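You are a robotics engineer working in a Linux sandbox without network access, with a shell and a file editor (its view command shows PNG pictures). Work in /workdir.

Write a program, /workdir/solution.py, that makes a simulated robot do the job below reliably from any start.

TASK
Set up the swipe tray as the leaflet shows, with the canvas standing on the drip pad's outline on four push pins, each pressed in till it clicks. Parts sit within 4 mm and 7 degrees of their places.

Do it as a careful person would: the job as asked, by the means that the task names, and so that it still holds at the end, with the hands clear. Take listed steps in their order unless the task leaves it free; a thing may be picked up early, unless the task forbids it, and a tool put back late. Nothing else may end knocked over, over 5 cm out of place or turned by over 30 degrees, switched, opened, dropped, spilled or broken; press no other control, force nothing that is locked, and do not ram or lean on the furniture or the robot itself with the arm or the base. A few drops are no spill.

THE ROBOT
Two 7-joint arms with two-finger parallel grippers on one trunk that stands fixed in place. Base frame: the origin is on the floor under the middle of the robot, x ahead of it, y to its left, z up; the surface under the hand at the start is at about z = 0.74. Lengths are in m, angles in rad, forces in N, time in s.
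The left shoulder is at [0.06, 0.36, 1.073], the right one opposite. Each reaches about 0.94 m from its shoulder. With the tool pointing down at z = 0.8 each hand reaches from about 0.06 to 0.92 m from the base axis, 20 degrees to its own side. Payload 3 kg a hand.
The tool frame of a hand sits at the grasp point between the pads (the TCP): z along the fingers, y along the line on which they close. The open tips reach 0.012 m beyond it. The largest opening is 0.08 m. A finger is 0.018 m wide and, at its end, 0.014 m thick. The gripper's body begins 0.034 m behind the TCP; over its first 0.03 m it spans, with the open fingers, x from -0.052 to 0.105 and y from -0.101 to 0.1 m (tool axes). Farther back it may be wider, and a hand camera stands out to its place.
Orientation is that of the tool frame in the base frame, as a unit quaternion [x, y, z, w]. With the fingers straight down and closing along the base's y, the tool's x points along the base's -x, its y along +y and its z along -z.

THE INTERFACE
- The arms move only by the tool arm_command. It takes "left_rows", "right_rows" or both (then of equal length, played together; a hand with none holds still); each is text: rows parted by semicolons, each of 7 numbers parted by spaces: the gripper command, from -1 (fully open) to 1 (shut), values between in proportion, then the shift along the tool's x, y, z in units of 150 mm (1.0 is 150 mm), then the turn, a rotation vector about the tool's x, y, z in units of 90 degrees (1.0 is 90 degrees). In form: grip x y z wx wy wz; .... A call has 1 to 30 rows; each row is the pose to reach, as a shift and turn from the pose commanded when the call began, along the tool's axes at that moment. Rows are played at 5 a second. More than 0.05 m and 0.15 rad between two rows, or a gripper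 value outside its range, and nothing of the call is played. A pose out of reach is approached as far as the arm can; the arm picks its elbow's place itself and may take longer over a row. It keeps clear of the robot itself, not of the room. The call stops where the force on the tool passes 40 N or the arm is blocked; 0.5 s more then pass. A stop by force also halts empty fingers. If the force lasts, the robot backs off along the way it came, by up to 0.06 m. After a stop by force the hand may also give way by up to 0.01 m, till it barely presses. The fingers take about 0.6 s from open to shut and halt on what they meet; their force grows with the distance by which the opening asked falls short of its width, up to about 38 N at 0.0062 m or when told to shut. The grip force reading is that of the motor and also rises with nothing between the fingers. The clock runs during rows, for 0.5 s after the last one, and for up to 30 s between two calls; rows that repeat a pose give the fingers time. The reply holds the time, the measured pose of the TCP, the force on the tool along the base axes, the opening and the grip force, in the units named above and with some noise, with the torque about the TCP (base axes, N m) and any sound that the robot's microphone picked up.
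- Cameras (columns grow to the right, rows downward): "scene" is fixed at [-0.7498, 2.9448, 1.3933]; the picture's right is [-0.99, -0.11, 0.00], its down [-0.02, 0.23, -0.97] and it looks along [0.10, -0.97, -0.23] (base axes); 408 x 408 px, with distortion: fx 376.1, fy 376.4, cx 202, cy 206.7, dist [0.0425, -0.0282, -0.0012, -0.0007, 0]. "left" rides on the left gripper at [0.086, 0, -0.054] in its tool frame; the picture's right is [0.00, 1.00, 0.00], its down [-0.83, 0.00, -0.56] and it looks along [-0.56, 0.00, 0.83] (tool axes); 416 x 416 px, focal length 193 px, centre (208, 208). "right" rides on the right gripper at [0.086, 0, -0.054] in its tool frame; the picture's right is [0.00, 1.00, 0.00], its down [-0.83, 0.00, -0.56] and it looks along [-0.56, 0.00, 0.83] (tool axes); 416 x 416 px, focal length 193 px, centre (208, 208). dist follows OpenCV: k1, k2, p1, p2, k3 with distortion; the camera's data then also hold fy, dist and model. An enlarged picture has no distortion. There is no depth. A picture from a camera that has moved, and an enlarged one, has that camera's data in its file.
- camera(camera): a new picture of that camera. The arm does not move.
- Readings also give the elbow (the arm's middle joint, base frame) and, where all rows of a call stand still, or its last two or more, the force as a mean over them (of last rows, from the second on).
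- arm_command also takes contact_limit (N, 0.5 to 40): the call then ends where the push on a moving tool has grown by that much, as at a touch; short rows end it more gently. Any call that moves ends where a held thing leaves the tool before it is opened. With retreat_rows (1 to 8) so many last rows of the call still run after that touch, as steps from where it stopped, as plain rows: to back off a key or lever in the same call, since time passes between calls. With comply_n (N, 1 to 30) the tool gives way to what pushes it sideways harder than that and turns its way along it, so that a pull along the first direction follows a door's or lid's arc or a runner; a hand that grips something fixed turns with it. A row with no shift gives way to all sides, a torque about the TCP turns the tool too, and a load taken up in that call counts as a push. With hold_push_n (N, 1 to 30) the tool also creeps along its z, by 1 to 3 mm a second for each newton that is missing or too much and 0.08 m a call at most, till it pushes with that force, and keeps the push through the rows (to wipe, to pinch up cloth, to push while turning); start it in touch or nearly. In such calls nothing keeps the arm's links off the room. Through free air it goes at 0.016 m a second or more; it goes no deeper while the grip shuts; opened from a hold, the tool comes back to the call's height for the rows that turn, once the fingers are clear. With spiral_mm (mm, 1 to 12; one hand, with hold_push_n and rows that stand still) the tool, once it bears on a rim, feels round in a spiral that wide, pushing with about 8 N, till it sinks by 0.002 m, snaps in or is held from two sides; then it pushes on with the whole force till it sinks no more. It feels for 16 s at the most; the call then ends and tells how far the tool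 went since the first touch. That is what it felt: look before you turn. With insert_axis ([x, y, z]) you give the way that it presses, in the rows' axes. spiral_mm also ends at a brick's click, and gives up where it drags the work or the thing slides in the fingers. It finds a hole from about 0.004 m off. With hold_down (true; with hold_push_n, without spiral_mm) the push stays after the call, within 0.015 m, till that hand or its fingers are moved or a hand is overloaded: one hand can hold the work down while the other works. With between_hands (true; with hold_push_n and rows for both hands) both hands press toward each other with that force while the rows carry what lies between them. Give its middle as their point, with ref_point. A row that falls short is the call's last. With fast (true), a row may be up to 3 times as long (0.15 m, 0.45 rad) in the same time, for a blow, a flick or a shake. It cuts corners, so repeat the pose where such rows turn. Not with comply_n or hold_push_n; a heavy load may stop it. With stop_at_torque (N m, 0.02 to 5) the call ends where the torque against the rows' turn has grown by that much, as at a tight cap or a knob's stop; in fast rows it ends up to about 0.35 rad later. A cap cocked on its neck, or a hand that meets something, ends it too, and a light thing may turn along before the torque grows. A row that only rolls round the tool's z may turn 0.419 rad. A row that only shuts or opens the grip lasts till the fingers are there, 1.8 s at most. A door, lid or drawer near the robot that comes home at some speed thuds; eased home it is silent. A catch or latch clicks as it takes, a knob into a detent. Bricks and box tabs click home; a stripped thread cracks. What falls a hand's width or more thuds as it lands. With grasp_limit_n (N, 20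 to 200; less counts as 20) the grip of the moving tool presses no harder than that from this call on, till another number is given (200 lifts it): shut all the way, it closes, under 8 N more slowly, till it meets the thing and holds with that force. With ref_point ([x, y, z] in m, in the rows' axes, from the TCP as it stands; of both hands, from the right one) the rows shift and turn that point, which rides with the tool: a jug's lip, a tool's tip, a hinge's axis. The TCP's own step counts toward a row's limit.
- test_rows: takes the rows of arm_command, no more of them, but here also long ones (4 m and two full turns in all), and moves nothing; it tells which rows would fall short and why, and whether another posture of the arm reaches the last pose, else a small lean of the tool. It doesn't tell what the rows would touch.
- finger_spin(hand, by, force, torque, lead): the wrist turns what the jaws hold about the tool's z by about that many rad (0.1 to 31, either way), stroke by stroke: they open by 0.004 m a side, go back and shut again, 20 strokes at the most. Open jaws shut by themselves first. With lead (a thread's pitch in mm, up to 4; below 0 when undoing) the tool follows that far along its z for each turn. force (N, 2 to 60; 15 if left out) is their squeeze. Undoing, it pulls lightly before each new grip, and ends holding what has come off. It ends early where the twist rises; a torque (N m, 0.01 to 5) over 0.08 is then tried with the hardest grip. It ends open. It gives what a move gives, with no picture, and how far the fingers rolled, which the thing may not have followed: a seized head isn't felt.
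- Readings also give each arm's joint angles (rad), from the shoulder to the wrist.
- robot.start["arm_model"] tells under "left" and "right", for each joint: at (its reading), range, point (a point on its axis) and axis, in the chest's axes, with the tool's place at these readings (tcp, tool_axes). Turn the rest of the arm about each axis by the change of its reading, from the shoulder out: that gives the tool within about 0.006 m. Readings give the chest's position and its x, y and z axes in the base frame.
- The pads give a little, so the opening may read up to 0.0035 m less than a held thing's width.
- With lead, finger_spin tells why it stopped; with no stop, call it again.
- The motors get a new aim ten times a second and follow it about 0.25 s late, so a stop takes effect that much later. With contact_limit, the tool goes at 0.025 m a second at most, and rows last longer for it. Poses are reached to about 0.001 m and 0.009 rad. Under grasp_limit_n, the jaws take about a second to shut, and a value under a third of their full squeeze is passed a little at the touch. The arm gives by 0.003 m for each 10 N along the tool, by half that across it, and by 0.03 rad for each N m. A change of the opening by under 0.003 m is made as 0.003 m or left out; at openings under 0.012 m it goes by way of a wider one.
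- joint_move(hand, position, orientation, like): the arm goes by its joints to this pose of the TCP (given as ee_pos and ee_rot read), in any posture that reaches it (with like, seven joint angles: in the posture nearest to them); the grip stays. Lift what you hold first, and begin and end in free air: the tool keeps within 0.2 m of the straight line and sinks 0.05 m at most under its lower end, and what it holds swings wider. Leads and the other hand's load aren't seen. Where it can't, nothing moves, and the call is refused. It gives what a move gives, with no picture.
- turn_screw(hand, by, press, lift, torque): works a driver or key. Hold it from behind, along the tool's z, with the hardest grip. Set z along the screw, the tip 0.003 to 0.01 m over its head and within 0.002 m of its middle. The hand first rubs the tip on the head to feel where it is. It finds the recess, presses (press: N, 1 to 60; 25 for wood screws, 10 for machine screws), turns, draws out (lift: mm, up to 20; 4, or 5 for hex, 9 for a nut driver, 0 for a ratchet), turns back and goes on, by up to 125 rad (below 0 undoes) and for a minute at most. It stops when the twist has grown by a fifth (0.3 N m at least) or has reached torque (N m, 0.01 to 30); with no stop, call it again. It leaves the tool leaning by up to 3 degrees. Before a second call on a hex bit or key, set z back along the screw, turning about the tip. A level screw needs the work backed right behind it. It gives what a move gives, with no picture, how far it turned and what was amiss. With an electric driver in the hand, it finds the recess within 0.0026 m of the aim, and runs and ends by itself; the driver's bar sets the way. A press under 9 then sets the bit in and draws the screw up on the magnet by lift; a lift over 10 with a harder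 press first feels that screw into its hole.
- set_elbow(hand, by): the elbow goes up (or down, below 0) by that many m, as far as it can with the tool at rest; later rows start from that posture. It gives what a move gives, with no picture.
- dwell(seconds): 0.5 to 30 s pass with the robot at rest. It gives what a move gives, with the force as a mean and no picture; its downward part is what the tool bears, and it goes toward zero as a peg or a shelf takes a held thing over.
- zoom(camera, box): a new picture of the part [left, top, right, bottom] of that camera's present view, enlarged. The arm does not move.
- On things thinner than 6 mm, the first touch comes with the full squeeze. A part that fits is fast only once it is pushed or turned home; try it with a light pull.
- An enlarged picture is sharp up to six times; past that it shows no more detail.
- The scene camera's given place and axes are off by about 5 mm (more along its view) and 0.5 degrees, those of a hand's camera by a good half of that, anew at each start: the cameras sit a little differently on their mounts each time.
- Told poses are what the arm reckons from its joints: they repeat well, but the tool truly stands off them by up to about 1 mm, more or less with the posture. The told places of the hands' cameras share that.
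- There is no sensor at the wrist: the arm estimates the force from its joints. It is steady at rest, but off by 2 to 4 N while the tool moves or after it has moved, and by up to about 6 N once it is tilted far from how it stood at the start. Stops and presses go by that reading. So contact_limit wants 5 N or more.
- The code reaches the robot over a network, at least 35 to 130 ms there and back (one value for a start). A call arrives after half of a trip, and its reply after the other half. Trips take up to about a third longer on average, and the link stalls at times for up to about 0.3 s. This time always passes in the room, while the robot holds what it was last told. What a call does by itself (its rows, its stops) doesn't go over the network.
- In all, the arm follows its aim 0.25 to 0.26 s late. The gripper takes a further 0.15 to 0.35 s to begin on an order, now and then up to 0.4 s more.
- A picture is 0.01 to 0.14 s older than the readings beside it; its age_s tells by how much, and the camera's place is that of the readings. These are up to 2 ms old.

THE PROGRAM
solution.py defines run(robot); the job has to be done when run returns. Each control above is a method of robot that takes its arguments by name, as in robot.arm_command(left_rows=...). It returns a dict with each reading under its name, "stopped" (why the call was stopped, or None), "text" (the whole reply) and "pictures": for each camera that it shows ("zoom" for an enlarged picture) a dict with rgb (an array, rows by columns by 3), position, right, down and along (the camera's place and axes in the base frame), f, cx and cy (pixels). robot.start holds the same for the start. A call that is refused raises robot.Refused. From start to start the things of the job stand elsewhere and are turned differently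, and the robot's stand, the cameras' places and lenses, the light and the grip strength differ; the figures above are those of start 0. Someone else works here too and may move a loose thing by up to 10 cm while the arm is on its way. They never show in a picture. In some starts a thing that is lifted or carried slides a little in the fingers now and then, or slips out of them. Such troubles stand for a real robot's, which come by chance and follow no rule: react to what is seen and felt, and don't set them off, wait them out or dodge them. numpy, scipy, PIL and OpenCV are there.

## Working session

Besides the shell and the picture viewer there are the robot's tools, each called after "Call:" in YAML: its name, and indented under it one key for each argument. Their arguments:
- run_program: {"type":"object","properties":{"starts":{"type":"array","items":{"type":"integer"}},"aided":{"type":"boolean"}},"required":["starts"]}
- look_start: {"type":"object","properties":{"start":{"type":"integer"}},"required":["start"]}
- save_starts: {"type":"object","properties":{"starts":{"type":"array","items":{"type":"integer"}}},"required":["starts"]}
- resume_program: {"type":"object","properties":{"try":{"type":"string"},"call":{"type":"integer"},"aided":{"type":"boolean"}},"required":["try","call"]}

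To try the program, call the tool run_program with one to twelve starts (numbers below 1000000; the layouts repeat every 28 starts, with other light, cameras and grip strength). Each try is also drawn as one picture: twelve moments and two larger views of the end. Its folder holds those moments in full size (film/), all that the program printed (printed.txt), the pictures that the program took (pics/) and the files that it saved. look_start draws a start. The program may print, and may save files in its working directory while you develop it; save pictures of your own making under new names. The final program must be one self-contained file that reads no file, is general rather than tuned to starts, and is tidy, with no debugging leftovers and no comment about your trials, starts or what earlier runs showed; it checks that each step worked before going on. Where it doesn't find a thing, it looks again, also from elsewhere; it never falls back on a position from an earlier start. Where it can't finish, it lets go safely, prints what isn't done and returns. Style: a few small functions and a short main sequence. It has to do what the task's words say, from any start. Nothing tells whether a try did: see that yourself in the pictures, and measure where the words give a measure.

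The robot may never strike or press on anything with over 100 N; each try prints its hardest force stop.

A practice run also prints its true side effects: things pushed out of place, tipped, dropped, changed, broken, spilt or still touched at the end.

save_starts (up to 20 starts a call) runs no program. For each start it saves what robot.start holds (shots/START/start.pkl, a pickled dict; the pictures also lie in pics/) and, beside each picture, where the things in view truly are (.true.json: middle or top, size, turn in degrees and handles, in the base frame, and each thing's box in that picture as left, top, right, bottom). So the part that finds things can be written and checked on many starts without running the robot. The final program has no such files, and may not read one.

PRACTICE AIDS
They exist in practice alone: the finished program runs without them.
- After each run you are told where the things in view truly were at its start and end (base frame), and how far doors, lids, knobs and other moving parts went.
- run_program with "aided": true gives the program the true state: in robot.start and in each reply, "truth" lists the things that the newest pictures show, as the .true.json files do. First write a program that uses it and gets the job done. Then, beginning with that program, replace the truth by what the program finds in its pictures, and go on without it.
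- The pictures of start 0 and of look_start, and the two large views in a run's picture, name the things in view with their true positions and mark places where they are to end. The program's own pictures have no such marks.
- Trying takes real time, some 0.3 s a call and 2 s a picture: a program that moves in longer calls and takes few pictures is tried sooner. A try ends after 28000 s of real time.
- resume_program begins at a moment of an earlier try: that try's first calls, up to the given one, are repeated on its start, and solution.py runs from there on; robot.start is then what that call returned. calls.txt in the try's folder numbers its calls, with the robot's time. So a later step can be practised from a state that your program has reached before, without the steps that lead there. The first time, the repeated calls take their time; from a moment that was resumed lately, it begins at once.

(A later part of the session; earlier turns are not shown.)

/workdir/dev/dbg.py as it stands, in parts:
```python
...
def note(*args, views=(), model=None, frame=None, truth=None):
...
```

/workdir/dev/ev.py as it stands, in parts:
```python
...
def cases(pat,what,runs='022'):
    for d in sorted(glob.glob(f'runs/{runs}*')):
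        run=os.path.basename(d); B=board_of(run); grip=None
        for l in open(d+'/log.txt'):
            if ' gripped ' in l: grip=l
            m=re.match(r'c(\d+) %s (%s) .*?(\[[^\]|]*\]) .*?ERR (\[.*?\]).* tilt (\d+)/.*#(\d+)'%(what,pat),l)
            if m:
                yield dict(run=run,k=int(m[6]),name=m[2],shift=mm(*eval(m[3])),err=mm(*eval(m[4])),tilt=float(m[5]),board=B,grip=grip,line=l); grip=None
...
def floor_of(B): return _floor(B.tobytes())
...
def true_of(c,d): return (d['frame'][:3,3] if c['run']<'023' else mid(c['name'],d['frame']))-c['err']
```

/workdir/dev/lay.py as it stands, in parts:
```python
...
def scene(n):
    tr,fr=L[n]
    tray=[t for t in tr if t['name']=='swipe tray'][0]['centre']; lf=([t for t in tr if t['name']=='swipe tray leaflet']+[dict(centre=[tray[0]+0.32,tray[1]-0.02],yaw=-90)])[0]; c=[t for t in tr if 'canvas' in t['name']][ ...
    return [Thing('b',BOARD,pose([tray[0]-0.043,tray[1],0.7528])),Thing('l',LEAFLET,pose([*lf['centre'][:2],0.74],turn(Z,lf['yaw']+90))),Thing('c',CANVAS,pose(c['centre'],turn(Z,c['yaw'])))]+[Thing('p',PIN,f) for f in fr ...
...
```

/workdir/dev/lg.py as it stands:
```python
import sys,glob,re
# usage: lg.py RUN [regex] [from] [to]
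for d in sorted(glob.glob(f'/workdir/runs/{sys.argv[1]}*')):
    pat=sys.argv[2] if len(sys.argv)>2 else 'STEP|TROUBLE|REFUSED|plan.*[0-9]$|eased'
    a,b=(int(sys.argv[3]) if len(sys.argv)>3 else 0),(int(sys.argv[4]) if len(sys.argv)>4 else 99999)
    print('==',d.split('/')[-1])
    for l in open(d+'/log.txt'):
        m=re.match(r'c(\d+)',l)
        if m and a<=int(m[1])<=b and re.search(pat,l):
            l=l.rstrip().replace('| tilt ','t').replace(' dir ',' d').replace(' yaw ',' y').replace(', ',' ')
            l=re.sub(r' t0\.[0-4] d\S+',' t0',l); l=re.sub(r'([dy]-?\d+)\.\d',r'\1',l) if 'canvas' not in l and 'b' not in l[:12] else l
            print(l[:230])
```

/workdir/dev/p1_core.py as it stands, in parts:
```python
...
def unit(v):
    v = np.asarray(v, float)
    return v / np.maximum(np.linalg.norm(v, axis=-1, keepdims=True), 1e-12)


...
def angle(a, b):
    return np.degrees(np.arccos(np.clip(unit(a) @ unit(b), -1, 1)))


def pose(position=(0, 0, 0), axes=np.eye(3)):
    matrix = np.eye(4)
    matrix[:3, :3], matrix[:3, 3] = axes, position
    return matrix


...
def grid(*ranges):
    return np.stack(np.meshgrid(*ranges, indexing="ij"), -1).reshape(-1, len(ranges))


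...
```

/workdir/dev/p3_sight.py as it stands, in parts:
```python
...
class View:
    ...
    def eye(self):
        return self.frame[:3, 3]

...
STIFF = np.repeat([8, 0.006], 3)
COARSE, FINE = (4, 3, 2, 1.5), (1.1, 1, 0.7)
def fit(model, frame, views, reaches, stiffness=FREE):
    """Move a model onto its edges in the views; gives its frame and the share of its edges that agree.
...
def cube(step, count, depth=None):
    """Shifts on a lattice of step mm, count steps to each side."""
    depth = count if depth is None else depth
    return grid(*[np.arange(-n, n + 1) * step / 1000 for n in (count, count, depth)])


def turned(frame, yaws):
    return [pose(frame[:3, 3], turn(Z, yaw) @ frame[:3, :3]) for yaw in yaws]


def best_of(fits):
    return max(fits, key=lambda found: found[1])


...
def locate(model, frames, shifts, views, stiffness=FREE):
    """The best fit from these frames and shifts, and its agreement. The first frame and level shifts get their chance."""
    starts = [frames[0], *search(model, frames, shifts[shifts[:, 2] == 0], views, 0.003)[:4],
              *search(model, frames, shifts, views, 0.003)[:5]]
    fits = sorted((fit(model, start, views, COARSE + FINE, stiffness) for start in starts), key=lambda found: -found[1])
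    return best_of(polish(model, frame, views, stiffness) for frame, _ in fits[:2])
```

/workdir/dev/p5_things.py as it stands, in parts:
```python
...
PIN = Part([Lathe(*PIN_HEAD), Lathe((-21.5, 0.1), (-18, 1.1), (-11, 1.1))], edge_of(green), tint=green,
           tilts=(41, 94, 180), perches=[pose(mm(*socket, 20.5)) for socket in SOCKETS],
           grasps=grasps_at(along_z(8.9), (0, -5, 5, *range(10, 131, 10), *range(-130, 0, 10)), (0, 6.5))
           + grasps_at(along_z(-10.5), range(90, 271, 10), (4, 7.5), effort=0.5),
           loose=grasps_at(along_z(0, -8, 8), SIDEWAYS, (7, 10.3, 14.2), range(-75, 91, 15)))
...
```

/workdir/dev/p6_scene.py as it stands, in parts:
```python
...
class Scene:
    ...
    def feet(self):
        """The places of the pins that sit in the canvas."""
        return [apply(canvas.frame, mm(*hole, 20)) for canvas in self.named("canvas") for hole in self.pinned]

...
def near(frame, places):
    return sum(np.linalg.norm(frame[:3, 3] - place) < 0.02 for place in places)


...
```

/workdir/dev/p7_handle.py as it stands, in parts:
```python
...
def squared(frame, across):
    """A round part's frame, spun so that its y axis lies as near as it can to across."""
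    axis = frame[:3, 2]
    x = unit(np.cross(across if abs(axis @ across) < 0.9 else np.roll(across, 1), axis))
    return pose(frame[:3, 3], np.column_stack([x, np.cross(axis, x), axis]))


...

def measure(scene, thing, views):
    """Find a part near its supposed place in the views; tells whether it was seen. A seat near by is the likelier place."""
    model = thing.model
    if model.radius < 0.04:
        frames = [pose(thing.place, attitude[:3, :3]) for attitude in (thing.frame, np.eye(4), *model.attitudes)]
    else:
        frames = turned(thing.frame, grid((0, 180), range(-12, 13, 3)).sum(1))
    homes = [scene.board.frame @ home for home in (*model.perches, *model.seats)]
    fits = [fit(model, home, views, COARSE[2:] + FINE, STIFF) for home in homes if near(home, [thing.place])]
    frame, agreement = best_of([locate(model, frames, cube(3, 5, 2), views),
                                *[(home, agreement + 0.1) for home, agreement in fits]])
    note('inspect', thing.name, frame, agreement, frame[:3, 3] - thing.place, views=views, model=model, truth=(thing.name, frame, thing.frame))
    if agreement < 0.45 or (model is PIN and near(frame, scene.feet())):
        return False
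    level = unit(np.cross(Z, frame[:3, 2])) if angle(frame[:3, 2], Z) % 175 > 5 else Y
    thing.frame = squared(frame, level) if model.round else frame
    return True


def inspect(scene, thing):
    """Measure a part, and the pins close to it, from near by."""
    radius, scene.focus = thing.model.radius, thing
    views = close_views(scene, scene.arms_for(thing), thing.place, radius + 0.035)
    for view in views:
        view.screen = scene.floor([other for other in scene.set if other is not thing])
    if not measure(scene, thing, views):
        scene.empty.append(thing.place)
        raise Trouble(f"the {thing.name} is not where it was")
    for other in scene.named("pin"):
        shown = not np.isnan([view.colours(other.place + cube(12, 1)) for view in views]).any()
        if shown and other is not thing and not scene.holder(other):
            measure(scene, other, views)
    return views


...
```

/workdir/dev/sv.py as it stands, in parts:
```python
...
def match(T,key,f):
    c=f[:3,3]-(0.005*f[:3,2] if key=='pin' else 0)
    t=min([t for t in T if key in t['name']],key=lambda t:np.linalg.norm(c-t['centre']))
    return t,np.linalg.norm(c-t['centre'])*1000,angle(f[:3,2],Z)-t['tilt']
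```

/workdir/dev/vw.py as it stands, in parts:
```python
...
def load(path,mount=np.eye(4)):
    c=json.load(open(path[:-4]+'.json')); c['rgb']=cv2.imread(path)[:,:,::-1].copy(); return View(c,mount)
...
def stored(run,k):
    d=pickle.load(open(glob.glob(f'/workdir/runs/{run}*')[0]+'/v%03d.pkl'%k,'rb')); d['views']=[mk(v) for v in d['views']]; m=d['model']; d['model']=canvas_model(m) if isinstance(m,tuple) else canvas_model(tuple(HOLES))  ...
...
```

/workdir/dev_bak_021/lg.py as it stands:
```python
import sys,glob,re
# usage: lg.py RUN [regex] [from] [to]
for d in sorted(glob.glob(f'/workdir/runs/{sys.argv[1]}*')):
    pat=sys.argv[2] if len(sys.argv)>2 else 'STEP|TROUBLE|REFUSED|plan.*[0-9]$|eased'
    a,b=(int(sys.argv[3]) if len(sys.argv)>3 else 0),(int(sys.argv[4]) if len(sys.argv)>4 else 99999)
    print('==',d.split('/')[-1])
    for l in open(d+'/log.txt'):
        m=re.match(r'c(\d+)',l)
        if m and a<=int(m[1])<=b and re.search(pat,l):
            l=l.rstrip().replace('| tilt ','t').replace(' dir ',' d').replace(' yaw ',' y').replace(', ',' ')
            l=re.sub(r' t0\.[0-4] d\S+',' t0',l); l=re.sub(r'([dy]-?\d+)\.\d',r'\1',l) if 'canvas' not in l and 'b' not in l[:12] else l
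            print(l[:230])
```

View /tmp/a.png

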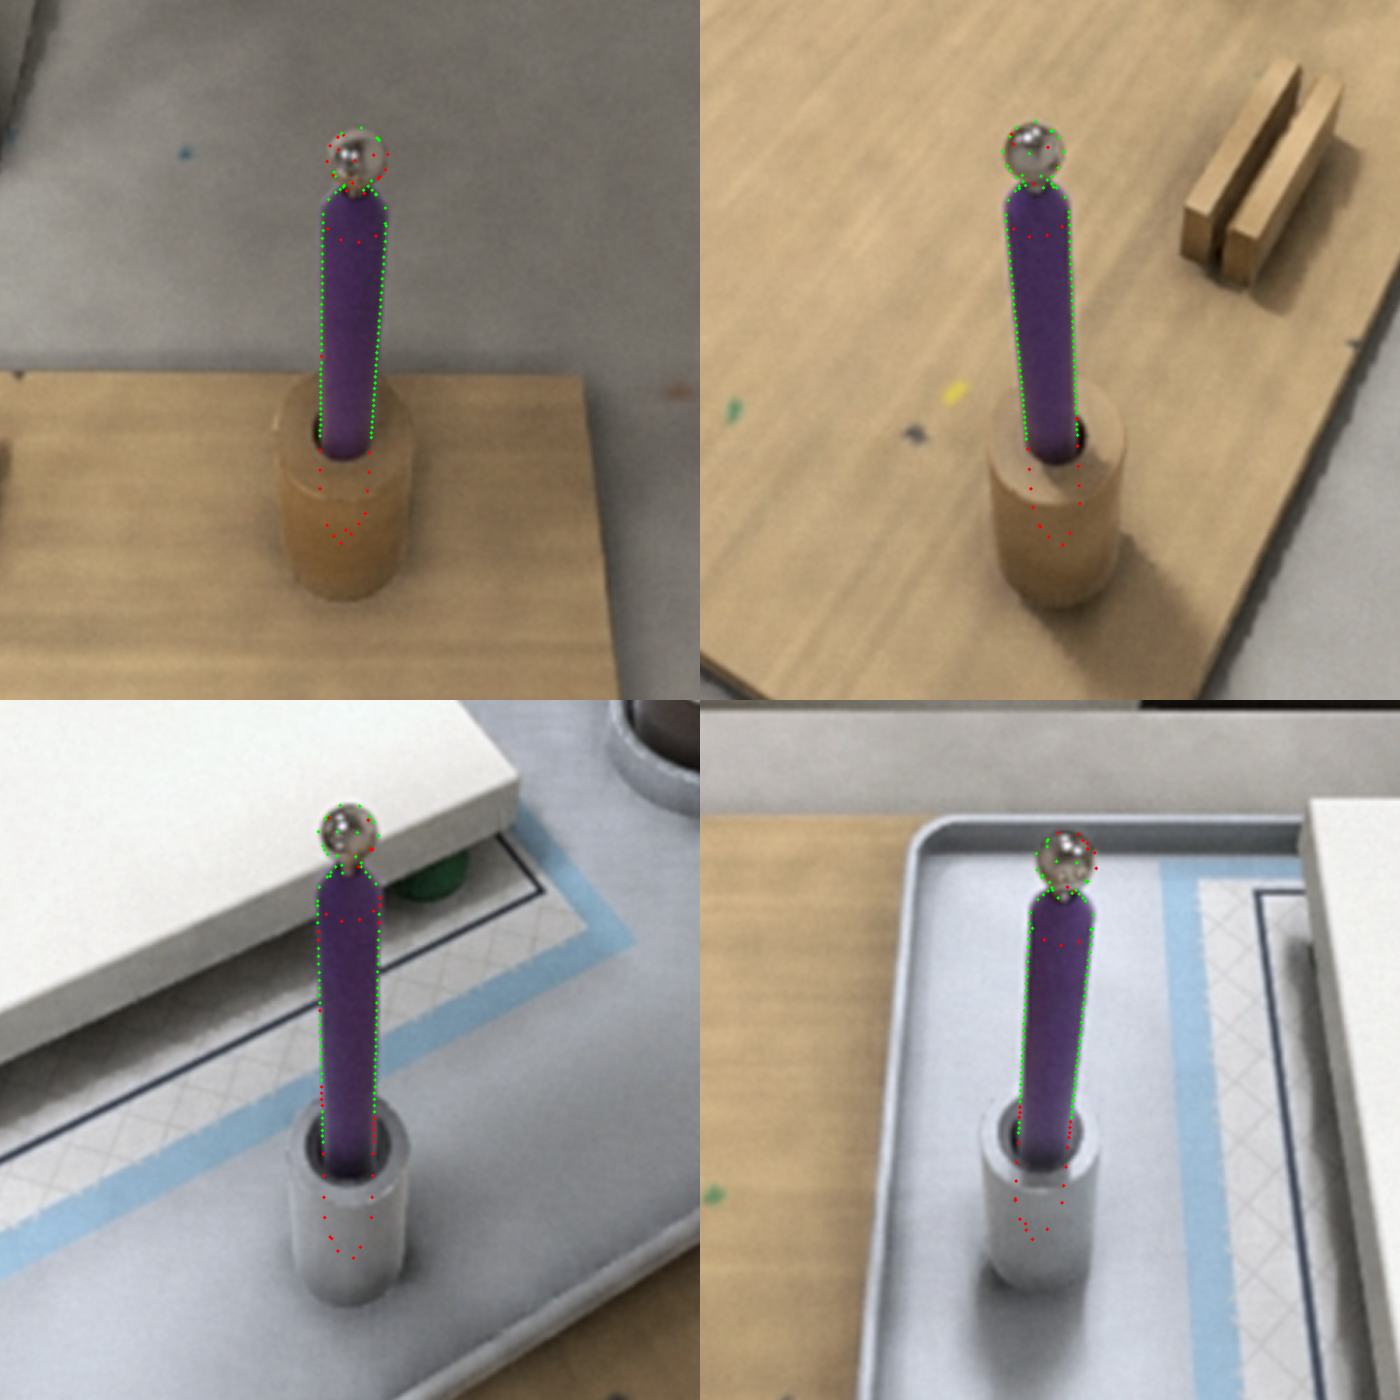

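```bash
cd /workdir && python3 - <<'E'
from dev.ed import *
sub('p7_handle.py','def measure(scene','def inspect(','''def measure(scene, thing, views):
    """Find a part in the views, on a seat that is near its supposed place or else round there; tells whether it was."""
    model = thing.model
    homes = [scene.board.frame @ home for home in (*model.perches, *model.seats)]
    fits = [fit(model, home, views, COARSE[2:] + FINE, STIFF) for home in homes if near(home, [thing.place])]
    frame, agreement = best_of([(thing.frame, 0), *fits])
    if agreement < 0.5:
        if model.radius < 0.04:
            frames = [pose(thing.place, attitude[:3, :3]) for attitude in (thing.frame, np.eye(4), *model.attitudes)]
        else:
            frames = turned(thing.frame, grid((0, 180), range(-12, 13, 3)).sum(1))
        frame, agreement = locate(model, frames, cube(3, 5, 2), views)
    note('inspect', thing.name, frame, agreement, frame[:3, 3] - thing.place, [round(a, 2) for f, a in fits], views=views, model=model, truth=(thing.name, frame, thing.frame))
    if agreement < 0.45 or (model is PIN and near(frame, scene.feet())):
        return False
    level = unit(np.cross(Z, frame[:3, 2])) if angle(frame[:3, 2], Z) % 175 > 5 else Y
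    thing.frame = squared(frame, level) if model.round else frame
    return True


''')
E
python3 /tmp/ei.py 'card|stylus|\w+ pot' 022 '
_m=measure
def measure(S,t,v):
    import builtins
    r=_m(S,t,v); return r' | tail; python3 - <<'E'
from dev.ev import *
for c in cases('card|stylus|\w+ pot|pin','inspect'):
    d=stored(c['run'],c['k']); m=d['model']; T=true_of(c,d)
    for v in d['views']: v.screen=floor_of(c['board'])
    for h in (*m.perches,*m.seats):
        H=c['board']@h
        if np.linalg.norm(H[:3,3]-d['frame'][:3,3])<0.03:
            f,a=fit(m,H,d['views'],COARSE[2:]+FINE,STIFF); print(c['run'][4:],c['k'],c['name'],c['tilt'],'%.2f'%a,np.round((mid(c['name'],f)-T)*1000,1),'%.1f'%angle(f[:3,2],Z))
E
```

```text
start0 #105 yellow pot t80 | old 0.48 1.9 -1.4 | new 0.56 0.7 +0.5  1.7s
start0 #114 card t4 | old 0.51 2.3 +2.8 | new 0.51 1.3 -1.7  0.1s
start1 #114 navy pot t0 | old 0.31 8.7 +84.8 | new 0.67 1.2 +0.3  1.6s
start1 #117 navy pot t0 | old 0.41 3.0 +4.0 | new 0.71 1.7 +0.2  1.5s
start1 #123 navy pot t0 | old 0.29 29.8 +78.2 | new 0.32 37.6 +74.2  1.3s
start1 #131 navy pot t0 | old 0.33 8.9 +171.8 | new 0.68 1.4 +0.2  0.0s
start4 #112 card t1 | old 0.51 2.1 +1.0 | new 0.59 0.7 -0.8  0.1s
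43 median [0.71 1.22 0.3  0.7  0.99 0.25 0.05]
start0 79 white pot 0.0 0.56 [ 0.1 -0.4 -0.2] 0.8
start0 89 copper pot 0.0 0.72 [-0.3 -1.1  0.1] 0.2
start0 94 teal pot 0.0 0.72 [-0.2 -1.   0. ] 0.2
start0 99 navy pot 0.0 0.69 [-0.5 -1.  -0.1] 0.2
start0 104 umber pot 0.0 0.65 [ 0.3 -0.9 -0.1] 0.7
start0 109 yellow pot 0.0 0.70 [ 0.5  0.4 -0.4] 0.5
start0 110 card 4.0 0.70 [0.9 0.8 0.2] 2.4
start0 114 card 4.0 0.51 [-0.8 -0.9 -0.6] 2.3
start0 114 card 4.0 0.50 [-0.8 -0.9 -0.6] 2.3
start1 10 pin 0.0 0.66 [-0.3  1.9  1.2] 0.2
start1 16 pin 0.0 0.62 [-0.2  1.1  1.1] 0.3
start1 41 pin 97.0 0.19 [-19.2   7.5   7.2] 0.1
start1 103 white pot 0.0 0.68 [-0.1  0.8  0.4] 0.1
start1 108 copper pot 0.0 0.73 [0.5 0.9 0.5] 0.2
start1 113 teal pot 0.0 0.70 [0.8 1.  0.4] 0.1
start1 131 navy pot 0.0 0.68 [0.8 1.  0.5] 0.2
start4 82 white pot 0.0 0.61 [ 0.5 -0.5 -0.6] 0.7
start4 87 copper pot 0.0 0.72 [ 0.7 -0.8 -0.3] 0.2
start4 92 teal pot 0.0 0.70 [ 1.   0.5 -0.4] 0.2
start4 97 navy pot 0.0 0.71 [ 0.5  0.6 -0.4] 0.2
start4 102 umber pot 0.0 0.70 [ 0.7 -0.1 -0.6] 0.1
start4 107 yellow pot 0.0 0.65 [ 0.4 -0.3 -0.5] 0.3
start4 108 card 3.0 0.65 [0.8 0.2 0.1] 1.6
start4 112 card 1.0 0.58 [ 0.7  0.  -0.1] 0.2
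start4 112 card 1.0 0.59 [ 0.7  0.  -0.1] 0.2
start4 116 card 1.0 0.63 [0.8 0.3 0. ] 1.0
start4 116 card 1.0 0.64 [0.8 0.3 0. ] 1.0
start4 117 stylus 1.0 0.62 [1.2 0.  0. ] 1.7
start4 121 stylus 2.0 0.52 [-0.8 -1.2 -0.1] 1.9<stdin>:2: SyntaxWarning: invalid escape sequence '\w'
```

```bash
cd /workdir && grep -h REFUSED runs/02*/log.txt | cut -c1-260 | sed 's/^c[0-9]* *//' | sort | uniq -c | sort -rn | head; grep -h "left the tool" runs/*/log.txt | cut -c1-200 | head; python3 dev/lg.py 022_start5 . 150 260 | tail -50
```

```text
      2 REFUSED joint_move it found no way there; nothing moved 
c78     arm_command ['stopped in row 2 (left hand): the held thing left the tool; the comman'] 
c53     joint_move ['heard: thud', 'stopped (left hand): the held thing left the tool; the commanded pose '] 
c282     joint_move ['heard: thud', 'stopped (left hand): the held thing left the tool; the commanded pose '] 
== 022_start5
c151 down [0.0 0.0 0.0] [-0.1 0.1 -0.3] [1.1 -0.4 0.4]
c157 inspect pin [586.3 414.0 764.9 t39.5 d0 y-11] 0.6939 [-1.7 -0.2 -0.1] ERR [3.3 0.0 2.9] tilt 39/39.5 #30
c157 plan pin 0 left 1.945
c161 confirm [585.9 414.0 764.9 t39.5 d-0 y-0] 0.739 [-0.4 -0.0 0.0] #31
c163 gripped left pin [592.0 413.9 771.8 t150.5 d-179 y-179] [1.6 0.2 8.8 t170.0 d179 y-179] 0.02208 0.0208 4
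c168 board [478.7 115.6 752.4 t0 y-0.4] 0.5997 0.5974 [1.6 1.1 0.0] #32
c170 in hand pin [-0.7 -0.3 12.3 t163.4 d176 y-179] 0.5739 0.5739 [-2.3 -0.4 3.5] 6.638 0.0208 ERR [3.0 -1.0 1.3] [0.3 0.2 4.4] tilt 1/6.7/0.1 #33
c170 TROUBLE the pin cannot be put down as it is held deliver:1350 < lay_off:1409 < advance:1429 < install:1439 < pin_canvas:1512 < persist:1784
c174 board [477.4 115.4 752.4 t0 y0.0] 0.7285 0.7285 [0.3 0.8 -0.0] #34
c177 board [478.5 115.8 752.4 t0 y-0.4] 0.6161 0.6144 [1.4 1.3 0.0] #35
c179 in hand pin [2.3 -0.1 8.4 t168.6 d175 y-179] 0.6177 0.6177 [3.0 0.1 -4.0] 5.146 0.0208 ERR [2.2 0.6 3.7] [3.3 0.5 -1.2] tilt 36/36.0/41.2 #36
c183 board [478.9 115.7 752.4 t0 y-0.4] 0.6185 0.6166 [1.8 1.2 0.0] #37
c185 in hand pin [1.4 0.1 9.6 t168.0 d175 y-177] 0.6866 0.6866 [-0.9 0.2 1.3] 0.5249 0.0208 ERR [3.4 -0.3 2.4] [3.2 -0.6 4.0] tilt 41/41.5/41.0 #38
c185 over [532.9 359.4 765.4 t41.0 d-0 y-0] [539.3 359.4 822.1 t150.4 d177 y179] 8
c187 down [0.0 0.0 0.0] [0.2 -0.2 0.4] [0.1 -2.2 -0.9]
c189 STEP pin_canvas 1 58.48
c193 inspect canvas [477.2 114.5 760.4 t0 y-90.1] 0.7141 [0.3 -0.1 -0.3] ERR [0.2 -0.5 -0.6] tilt 0/0.2 #39
c197 inspect pin [532.8 356.6 765.2 t39.4 d-11 y-40] 0.6756 [-0.4 -2.5 -0.5] ERR [2.8 -0.4 3.2] tilt 39/39.4 #40
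c197 plan pin 0 left 2.694
c201 confirm [532.0 357.0 765.2 t39.4 d-11 y-11] 0.7574 [-0.7 0.3 -0.0] #41
c203 gripped left pin [538.6 355.3 772.1 t150.6 d168 y168] [1.8 0.1 8.9 t169.9 d178 y180] 0.02208 0.0211 2
c208 board [478.6 115.6 752.4 t0 y-0.4] 0.6025 0.6011 [1.5 1.0 0.0] #42
c210 in hand pin [-0.9 0.3 13.2 t164.2 d-173 y180] 0.5742 0.5742 [-2.7 0.1 4.2] 5.982 0.0211 ERR [3.9 -0.9 0.9] [0.6 -0.2 4.6] tilt 2/6.4/0.5 #43
c210 TROUBLE the pin cannot be put down as it is held deliver:1350 < lay_off:1409 < advance:1429 < install:1439 < pin_canvas:1512 < persist:1784
c214 board [477.3 115.5 752.4 t0 y0.0] 0.7221 0.7221 [0.2 0.9 -0.0] #44
c217 board [478.4 115.8 752.4 t0 y-0.4] 0.6053 0.6041 [1.3 1.3 0.0] #45
c219 in hand pin [2.8 0.5 8.7 t170.4 d-174 y-178] 0.6318 0.6318 [3.6 0.3 -4.4] 6.183 0.0211 ERR [2.5 -0.2 4.7] [3.9 -0.5 -0.8] tilt 36/35.1/41.3 #46
c223 board [478.6 115.7 752.4 t0 y-0.4] 0.6134 0.6123 [1.5 1.2 0.0] #47
c225 in hand pin [2.0 -0.2 9.8 t169.7 d-175 y-176] 0.7079 0.7079 [-0.7 -0.7 1.1] 0.6703 0.0211 ERR [2.6 0.3 3.0] [2.5 1.0 4.3] tilt 41/41.5/40.8 #48
c225 over [532.9 359.4 765.4 t41.0 d-0 y0] [540.4 359.6 821.4 t148.8 d-178 y-179] 8
c227 down [0.0 0.0 0.0] [-0.2 -0.4 0.2] [0.0 -1.4 0.1]
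c229 STEP pin_canvas 2 66.75
c233 inspect canvas [476.8 114.5 760.7 t0.6 d-37.3 y-90.0] 0.7026 [-0.4 -0.1 0.3] ERR [-0.2 -0.5 -0.3] tilt 0/0.6 #49
c237 inspect pin [531.8 363.9 764.7 t39.2 d21 y44] 0.6904 [-1.0 5.0 -0.8] ERR [2.8 0.9 2.7] tilt 39/39.2 #50
c237 plan pin 0 left 2.722
c241 confirm [531.5 364.0 764.7 t39.2 d21 y21] 0.7217 [-0.3 0.1 0.0] #51
c243 gripped left pin [537.1 365.9 771.4 t150.9 d-158 y-158] [1.7 0.1 8.6 t169.9 d178 y-179] 0.02208 0.0211 2
c248 board [478.7 115.6 752.4 t0 y-0.4] 0.5976 0.5945 [1.6 1.1 0.0] #52
c250 in hand pin [2.0 0.4 9.4 t167.7 d-176 y177] 0.5338 0.6851 [0.3 0.3 0.8] 2.379 0.0211 ERR [0.2 -0.2 3.5] [0.3 -0.5 4.3] tilt 2/3.0/0.6 #53
c251 over [537.9 200.9 780.7 t0.6 d-37 y-14] [538.0 200.6 839.8 t169.6 d-15 y165] 8
c252 confirm [538.7 201.2 769.2 t0.6 d-37 y-14] 0.9813 [0.8 0.2 -0.0] #54
c254     arm_command ['stopped in row 8 (left hand): the force on the tool changed by as much']
c254 feel [0.1 -0.2 4.8] [1.0 2.0 0.8]
c255    push 0.7947 [2.8 0.0 3.1]
c256    push 0.7947 [-0.4 1.7 8.2]
c257    push 0.7946 [1.1 0.6 9.9]
c258    push 0.7941 [0.6 0.1 14.3]
c259    push 0.7935 [-0.9 0.3 16.2]
c260    push 0.7917 [-0.4 0.3 16.2]
```

```bash
cd /workdir && python3 - <<'E'
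import glob,re,collections
D=collections.defaultdict(list)
for f in sorted(glob.glob('runs/022*/log.txt')):
    for l in open(f):
        m=re.match(r'c(\d+) found (\w+(?: pot)?) (.*)',l)
        if m: D[m[2]].append(f[14]+':'+m[1]+'='+'/'.join('%.2f'%float(s) for s in re.findall(r'\] ([\d.]+)',m[3])))
for k,v in D.items(): print(k,' '.join(v))
E
python3 - <<'E'
from dev.vw import *
L=pickle.load(open('dev/layouts.pkl','rb'))
import collections
R=collections.defaultdict(list)
for n in L if isinstance(L,dict) else range(len(L)):
    T=L[n][0]; tray=[t for t in T if t['name']=='swipe tray'][0]['centre']
    for t in T: R[t['name'].split()[-1]].append(np.array(t['centre'][:2])-[tray[0]-0.043,tray[1]])
for k,v in R.items(): v=np.array(v)*1000; print(k,len(v),v.min(0).round(),v.max(0).round())
E
```

```text
pin 0:35=0.92/0.81/0.78/0.73 1:34=0.93/0.87/0.85/0.72 1:95=0.60 2:32=0.70/0.66/0.62/0.61 2:92=0.69/0.65/0.64/0.61 3:34=0.82/0.74/0.74/0.70 3:338= 3:350=0.71 3:379=0.76/0.74 4:39=0.88/0.83/0.62/0.61 5:34=0.77/0.74/0.73/0.65 5:298=0.74/0.69/0.57
canvas 0:35=0.43/0.24 1:34=0.39/0.24 1:107=0.44/0.26 2:32=0.40/0.24 2:68=0.42/0.26 2:80=0.42/0.26 2:98=0.43/0.27 3:34=0.43/0.22 3:356=0.71/0.43 3:385=0.71/0.42 4:39=0.39/0.22 5:34=0.43/0.23 5:304=0.60/0.35
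white pot 0:42=0.84/0.55 1:41=0.71/0.53 2:39=0.79/0.53 2:105=0.79/0.59 3:41=0.83/0.53 3:392=0.82/0.54 4:46=0.80/0.40 5:41=0.64/0.44 5:311=0.64/0.53
copper pot 0:42=0.58/0.35 1:41=0.69/0.38 2:39=0.69/0.43 2:105=0.69/0.34 3:41=0.62/0.38 3:392=0.62/0.38 4:46=0.68/0.47 5:41=0.64/0.37 5:311=0.65/0.38
teal pot 0:42=0.66 1:41=0.64 2:39=0.69 2:105=0.68 3:41=0.55/0.28 3:392=0.56 4:46=0.65 5:41=0.62 5:311=0.63
navy pot 0:42=0.41 1:41=0.40/0.22 1:583=0.42 1:617=0.38/0.29 1:631=0.44/0.26 2:39=0.46 2:105=0.43 3:41=0.67/0.22 3:392=0.66/0.22 4:46=0.46 5:41=0.49 5:311=0.49
umber pot 0:42=0.66/0.36 1:41=0.64/0.40 1:637=0.62/0.37 2:39=0.61/0.38 2:105=0.63/0.41 3:41=0.72/0.33 3:392=0.74/0.32 4:46=0.70/0.36 5:41=0.69/0.36 5:311=0.68/0.39
yellow pot 0:42=0.68/0.23 1:41=0.61/0.30 1:637=0.62/0.26 2:39=0.69/0.30 2:105=0.69/0.30 3:41=0.67/0.27 3:392=0.66/0.27 4:46=0.66/0.31 5:41=0.63/0.28 5:311=0.65/0.28
card 0:42=0.90/0.28 0:648=0.29/0.29 0:680=0.28 0:719=0.28/0.22 1:41=0.93/0.29 1:637=0.95/0.29 2:39=0.97/0.29 2:105=0.98/0.29 3:41=0.91/0.32 3:392=0.92/0.31 4:46=0.95/0.34 5:41=0.90/0.28 5:311=0.90/0.28
stylus 0:42=0.63 0:719=0.62 1:41=0.62 1:637=0.62 2:39=0.63 2:105=0.63 3:41=0.62 3:392=0.63 4:46=0.62 5:41=0.61 5:311=0.62
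canvas 28 [-60. 292.] [ 35. 413.]
pot 158 [-133. -462.] [ 272. -234.]
card 28 [ 190. -265.] [ 190. -265.]
stylus 27 [ 187. -361.] [ 188. -361.]
pin 112 [-73. -25.] [306. 495.]
tray 28 [43.  0.] [43.  0.]
board 28 [58.  0.] [58.  0.]
leaflet 26 [342. -70.] [396.  39.]
```

View /workdir/start0/pics/000_scene.png

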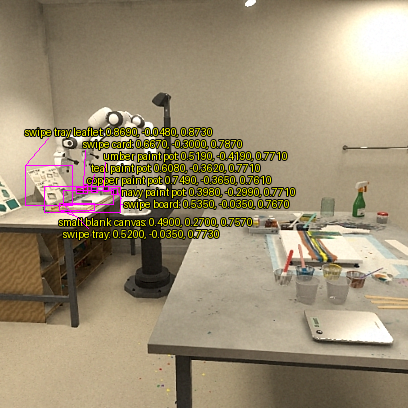

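```bash
cd /workdir && python3 dev/lg.py 022 'outline|inspect canvas.*t(ilt )?1[78]|cal ' | cut -c1-200; python3 - <<'E'
import pickle
L=pickle.load(open('dev/layouts.pkl','rb'))
for n in (0,1,4): print([ (t['name'],t['centre']) for t in L[n][0] if t['name'] in('swipe tray','swipe board')])
E
ls runs/022_start4 | grep -v pkl; cat runs/022_start4/*.json 2>/dev/null | head -c 1500
```

```text
== 022_start0
c17 cal [4.5 2.2 0.5 2.0 -1.8 -2.4] [476.4 -35.5 753.1 t0 y-0] 0.1003 #3
c26 cal [0.4 -2.6 3.2 -0.6 5.7 0.7] [478.0 -33.3 752.3 t0 y-0] 0.1279 #4
c386 inspect canvas [475.5 -31.2 784.2 t179.7 d-105.5 y-89.5] 0.7753 [-1.7 3.2 0.0] ERR [-1.5 -0.2 -1.8] tilt 180/179.7 #71
c386 outline [476.6 -36.0 752.5 t0 y-0] 0.7402 [-0.6 -1.6 -0.2] #72
c397 inspect canvas [475.6 -34.0 784.0 t179.9 d-111.4 y90.2] 0.8675 [0.1 -0.2 -0.2] ERR [-0.4 -1.0 -2.0] tilt 180/179.9 #73
c397 outline [476.5 -36.1 752.3 t0 y-0] 0.7182 [-0.7 -1.7 -0.4] #74
== 022_start1
c16 cal [0.7 0.8 -2.6 -7.0 5.5 1.5] [377.5 -83.7 753.6 t0 y0] 0.2213 #3
c25 cal [0.3 1.7 -4.7 1.3 -0.1 -2.0] [378.0 -84.1 754.1 t0 y-0] 0.2077 #4
c473 inspect canvas [377.6 -81.8 784.5 t179.7 d-167.2 y91.3] 0.8641 [-0.2 2.1 -0.8] ERR [-0.4 0.2 -0.5] tilt 180/179.7 #95
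c473 outline [376.9 -84.8 752.2 t0 y0] 0.7006 [-0.9 -0.9 -1.7] #96
c484 inspect canvas [376.6 -83.7 786.4 t179.4 d14.6 y-89.3] 0.7439 [-1.0 0.2 1.9] ERR [-0.4 1.3 1.4] tilt 180/179.4 #97
c484 outline [377.1 -84.8 752.3 t0 y0] 0.7043 [-0.7 -0.9 -1.5] #98
== 022_start2
c14 cal [0.7 -3.4 5.0 -0.6 4.0 -2.4] [427.4 -35.3 753.7 t0 y0] 0.1083 #3
c23 cal [1.1 -2.0 0.1 -0.8 1.7 -0.8] [427.0 -35.2 753.0 t0 y-0] 0.2038 #4
== 022_start3
c16 cal [-2.2 2.6 0.2 -5.4 6.4 6.0] [377.4 -35.2 753.3 t0 y-0] 0.113 #3
c25 cal [4.1 1.1 2.4 0.4 1.1 2.9] [377.8 -35.2 753.6 t0 y-0] 0.1745 #4
== 022_start4
c15 cal [-0.3 0.3 4.0 -6.1 -0.8 0.9] [477.8 15.0 752.9 t0 y0] 0.1439 #3
c24 cal [-0.4 -1.5 4.6 -2.8 -3.2 -1.8] [477.6 14.7 753.0 t0 y-0] 0.1733 #4
c399 inspect canvas [477.2 19.9 783.6 t179.6 d-74.7 y-89.7] 0.783 [-0.5 5.0 -0.8] ERR [0.2 -0.1 -2.4] tilt 180/179.6 #74
c399 outline [477.5 14.8 751.6 t0 y0] 0.7264 [-0.2 -0.0 -1.4] #75
c410 inspect canvas [476.8 14.2 784.3 t179.7 d-34.2 y-90.2] 0.7195 [-0.4 -2.0 0.7] ERR [-0.2 -0.8 -1.7] tilt 180/179.7 #76
c410 outline [477.6 14.8 751.8 t0 y0] 0.7301 [-0.1 -0.0 -1.2] #77
== 022_start5
c16 cal [1.5 -0.0 -2.1 -1.5 1.0 -6.1] [477.0 115.0 752.4 t0 y-0] 0.1269 #3
c25 cal [-0.5 -3.0 1.4 -3.1 -8.8 6.9] [477.2 114.0 752.4 t0 y-0] 0.1751 #4
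[('swipe tray', [0.52, -0.035, 0.773]), ('swipe board', [0.535, -0.035, 0.767])]
[('swipe board', [0.435, -0.085, 0.767]), ('swipe tray', [0.42, -0.085, 0.773])]
[('swipe tray', [0.52, 0.015, 0.773]), ('swipe board', [0.535, 0.015, 0.767])]
calls.txt
film
film.png
log.txt
pics
printed.txt
solution.py
```

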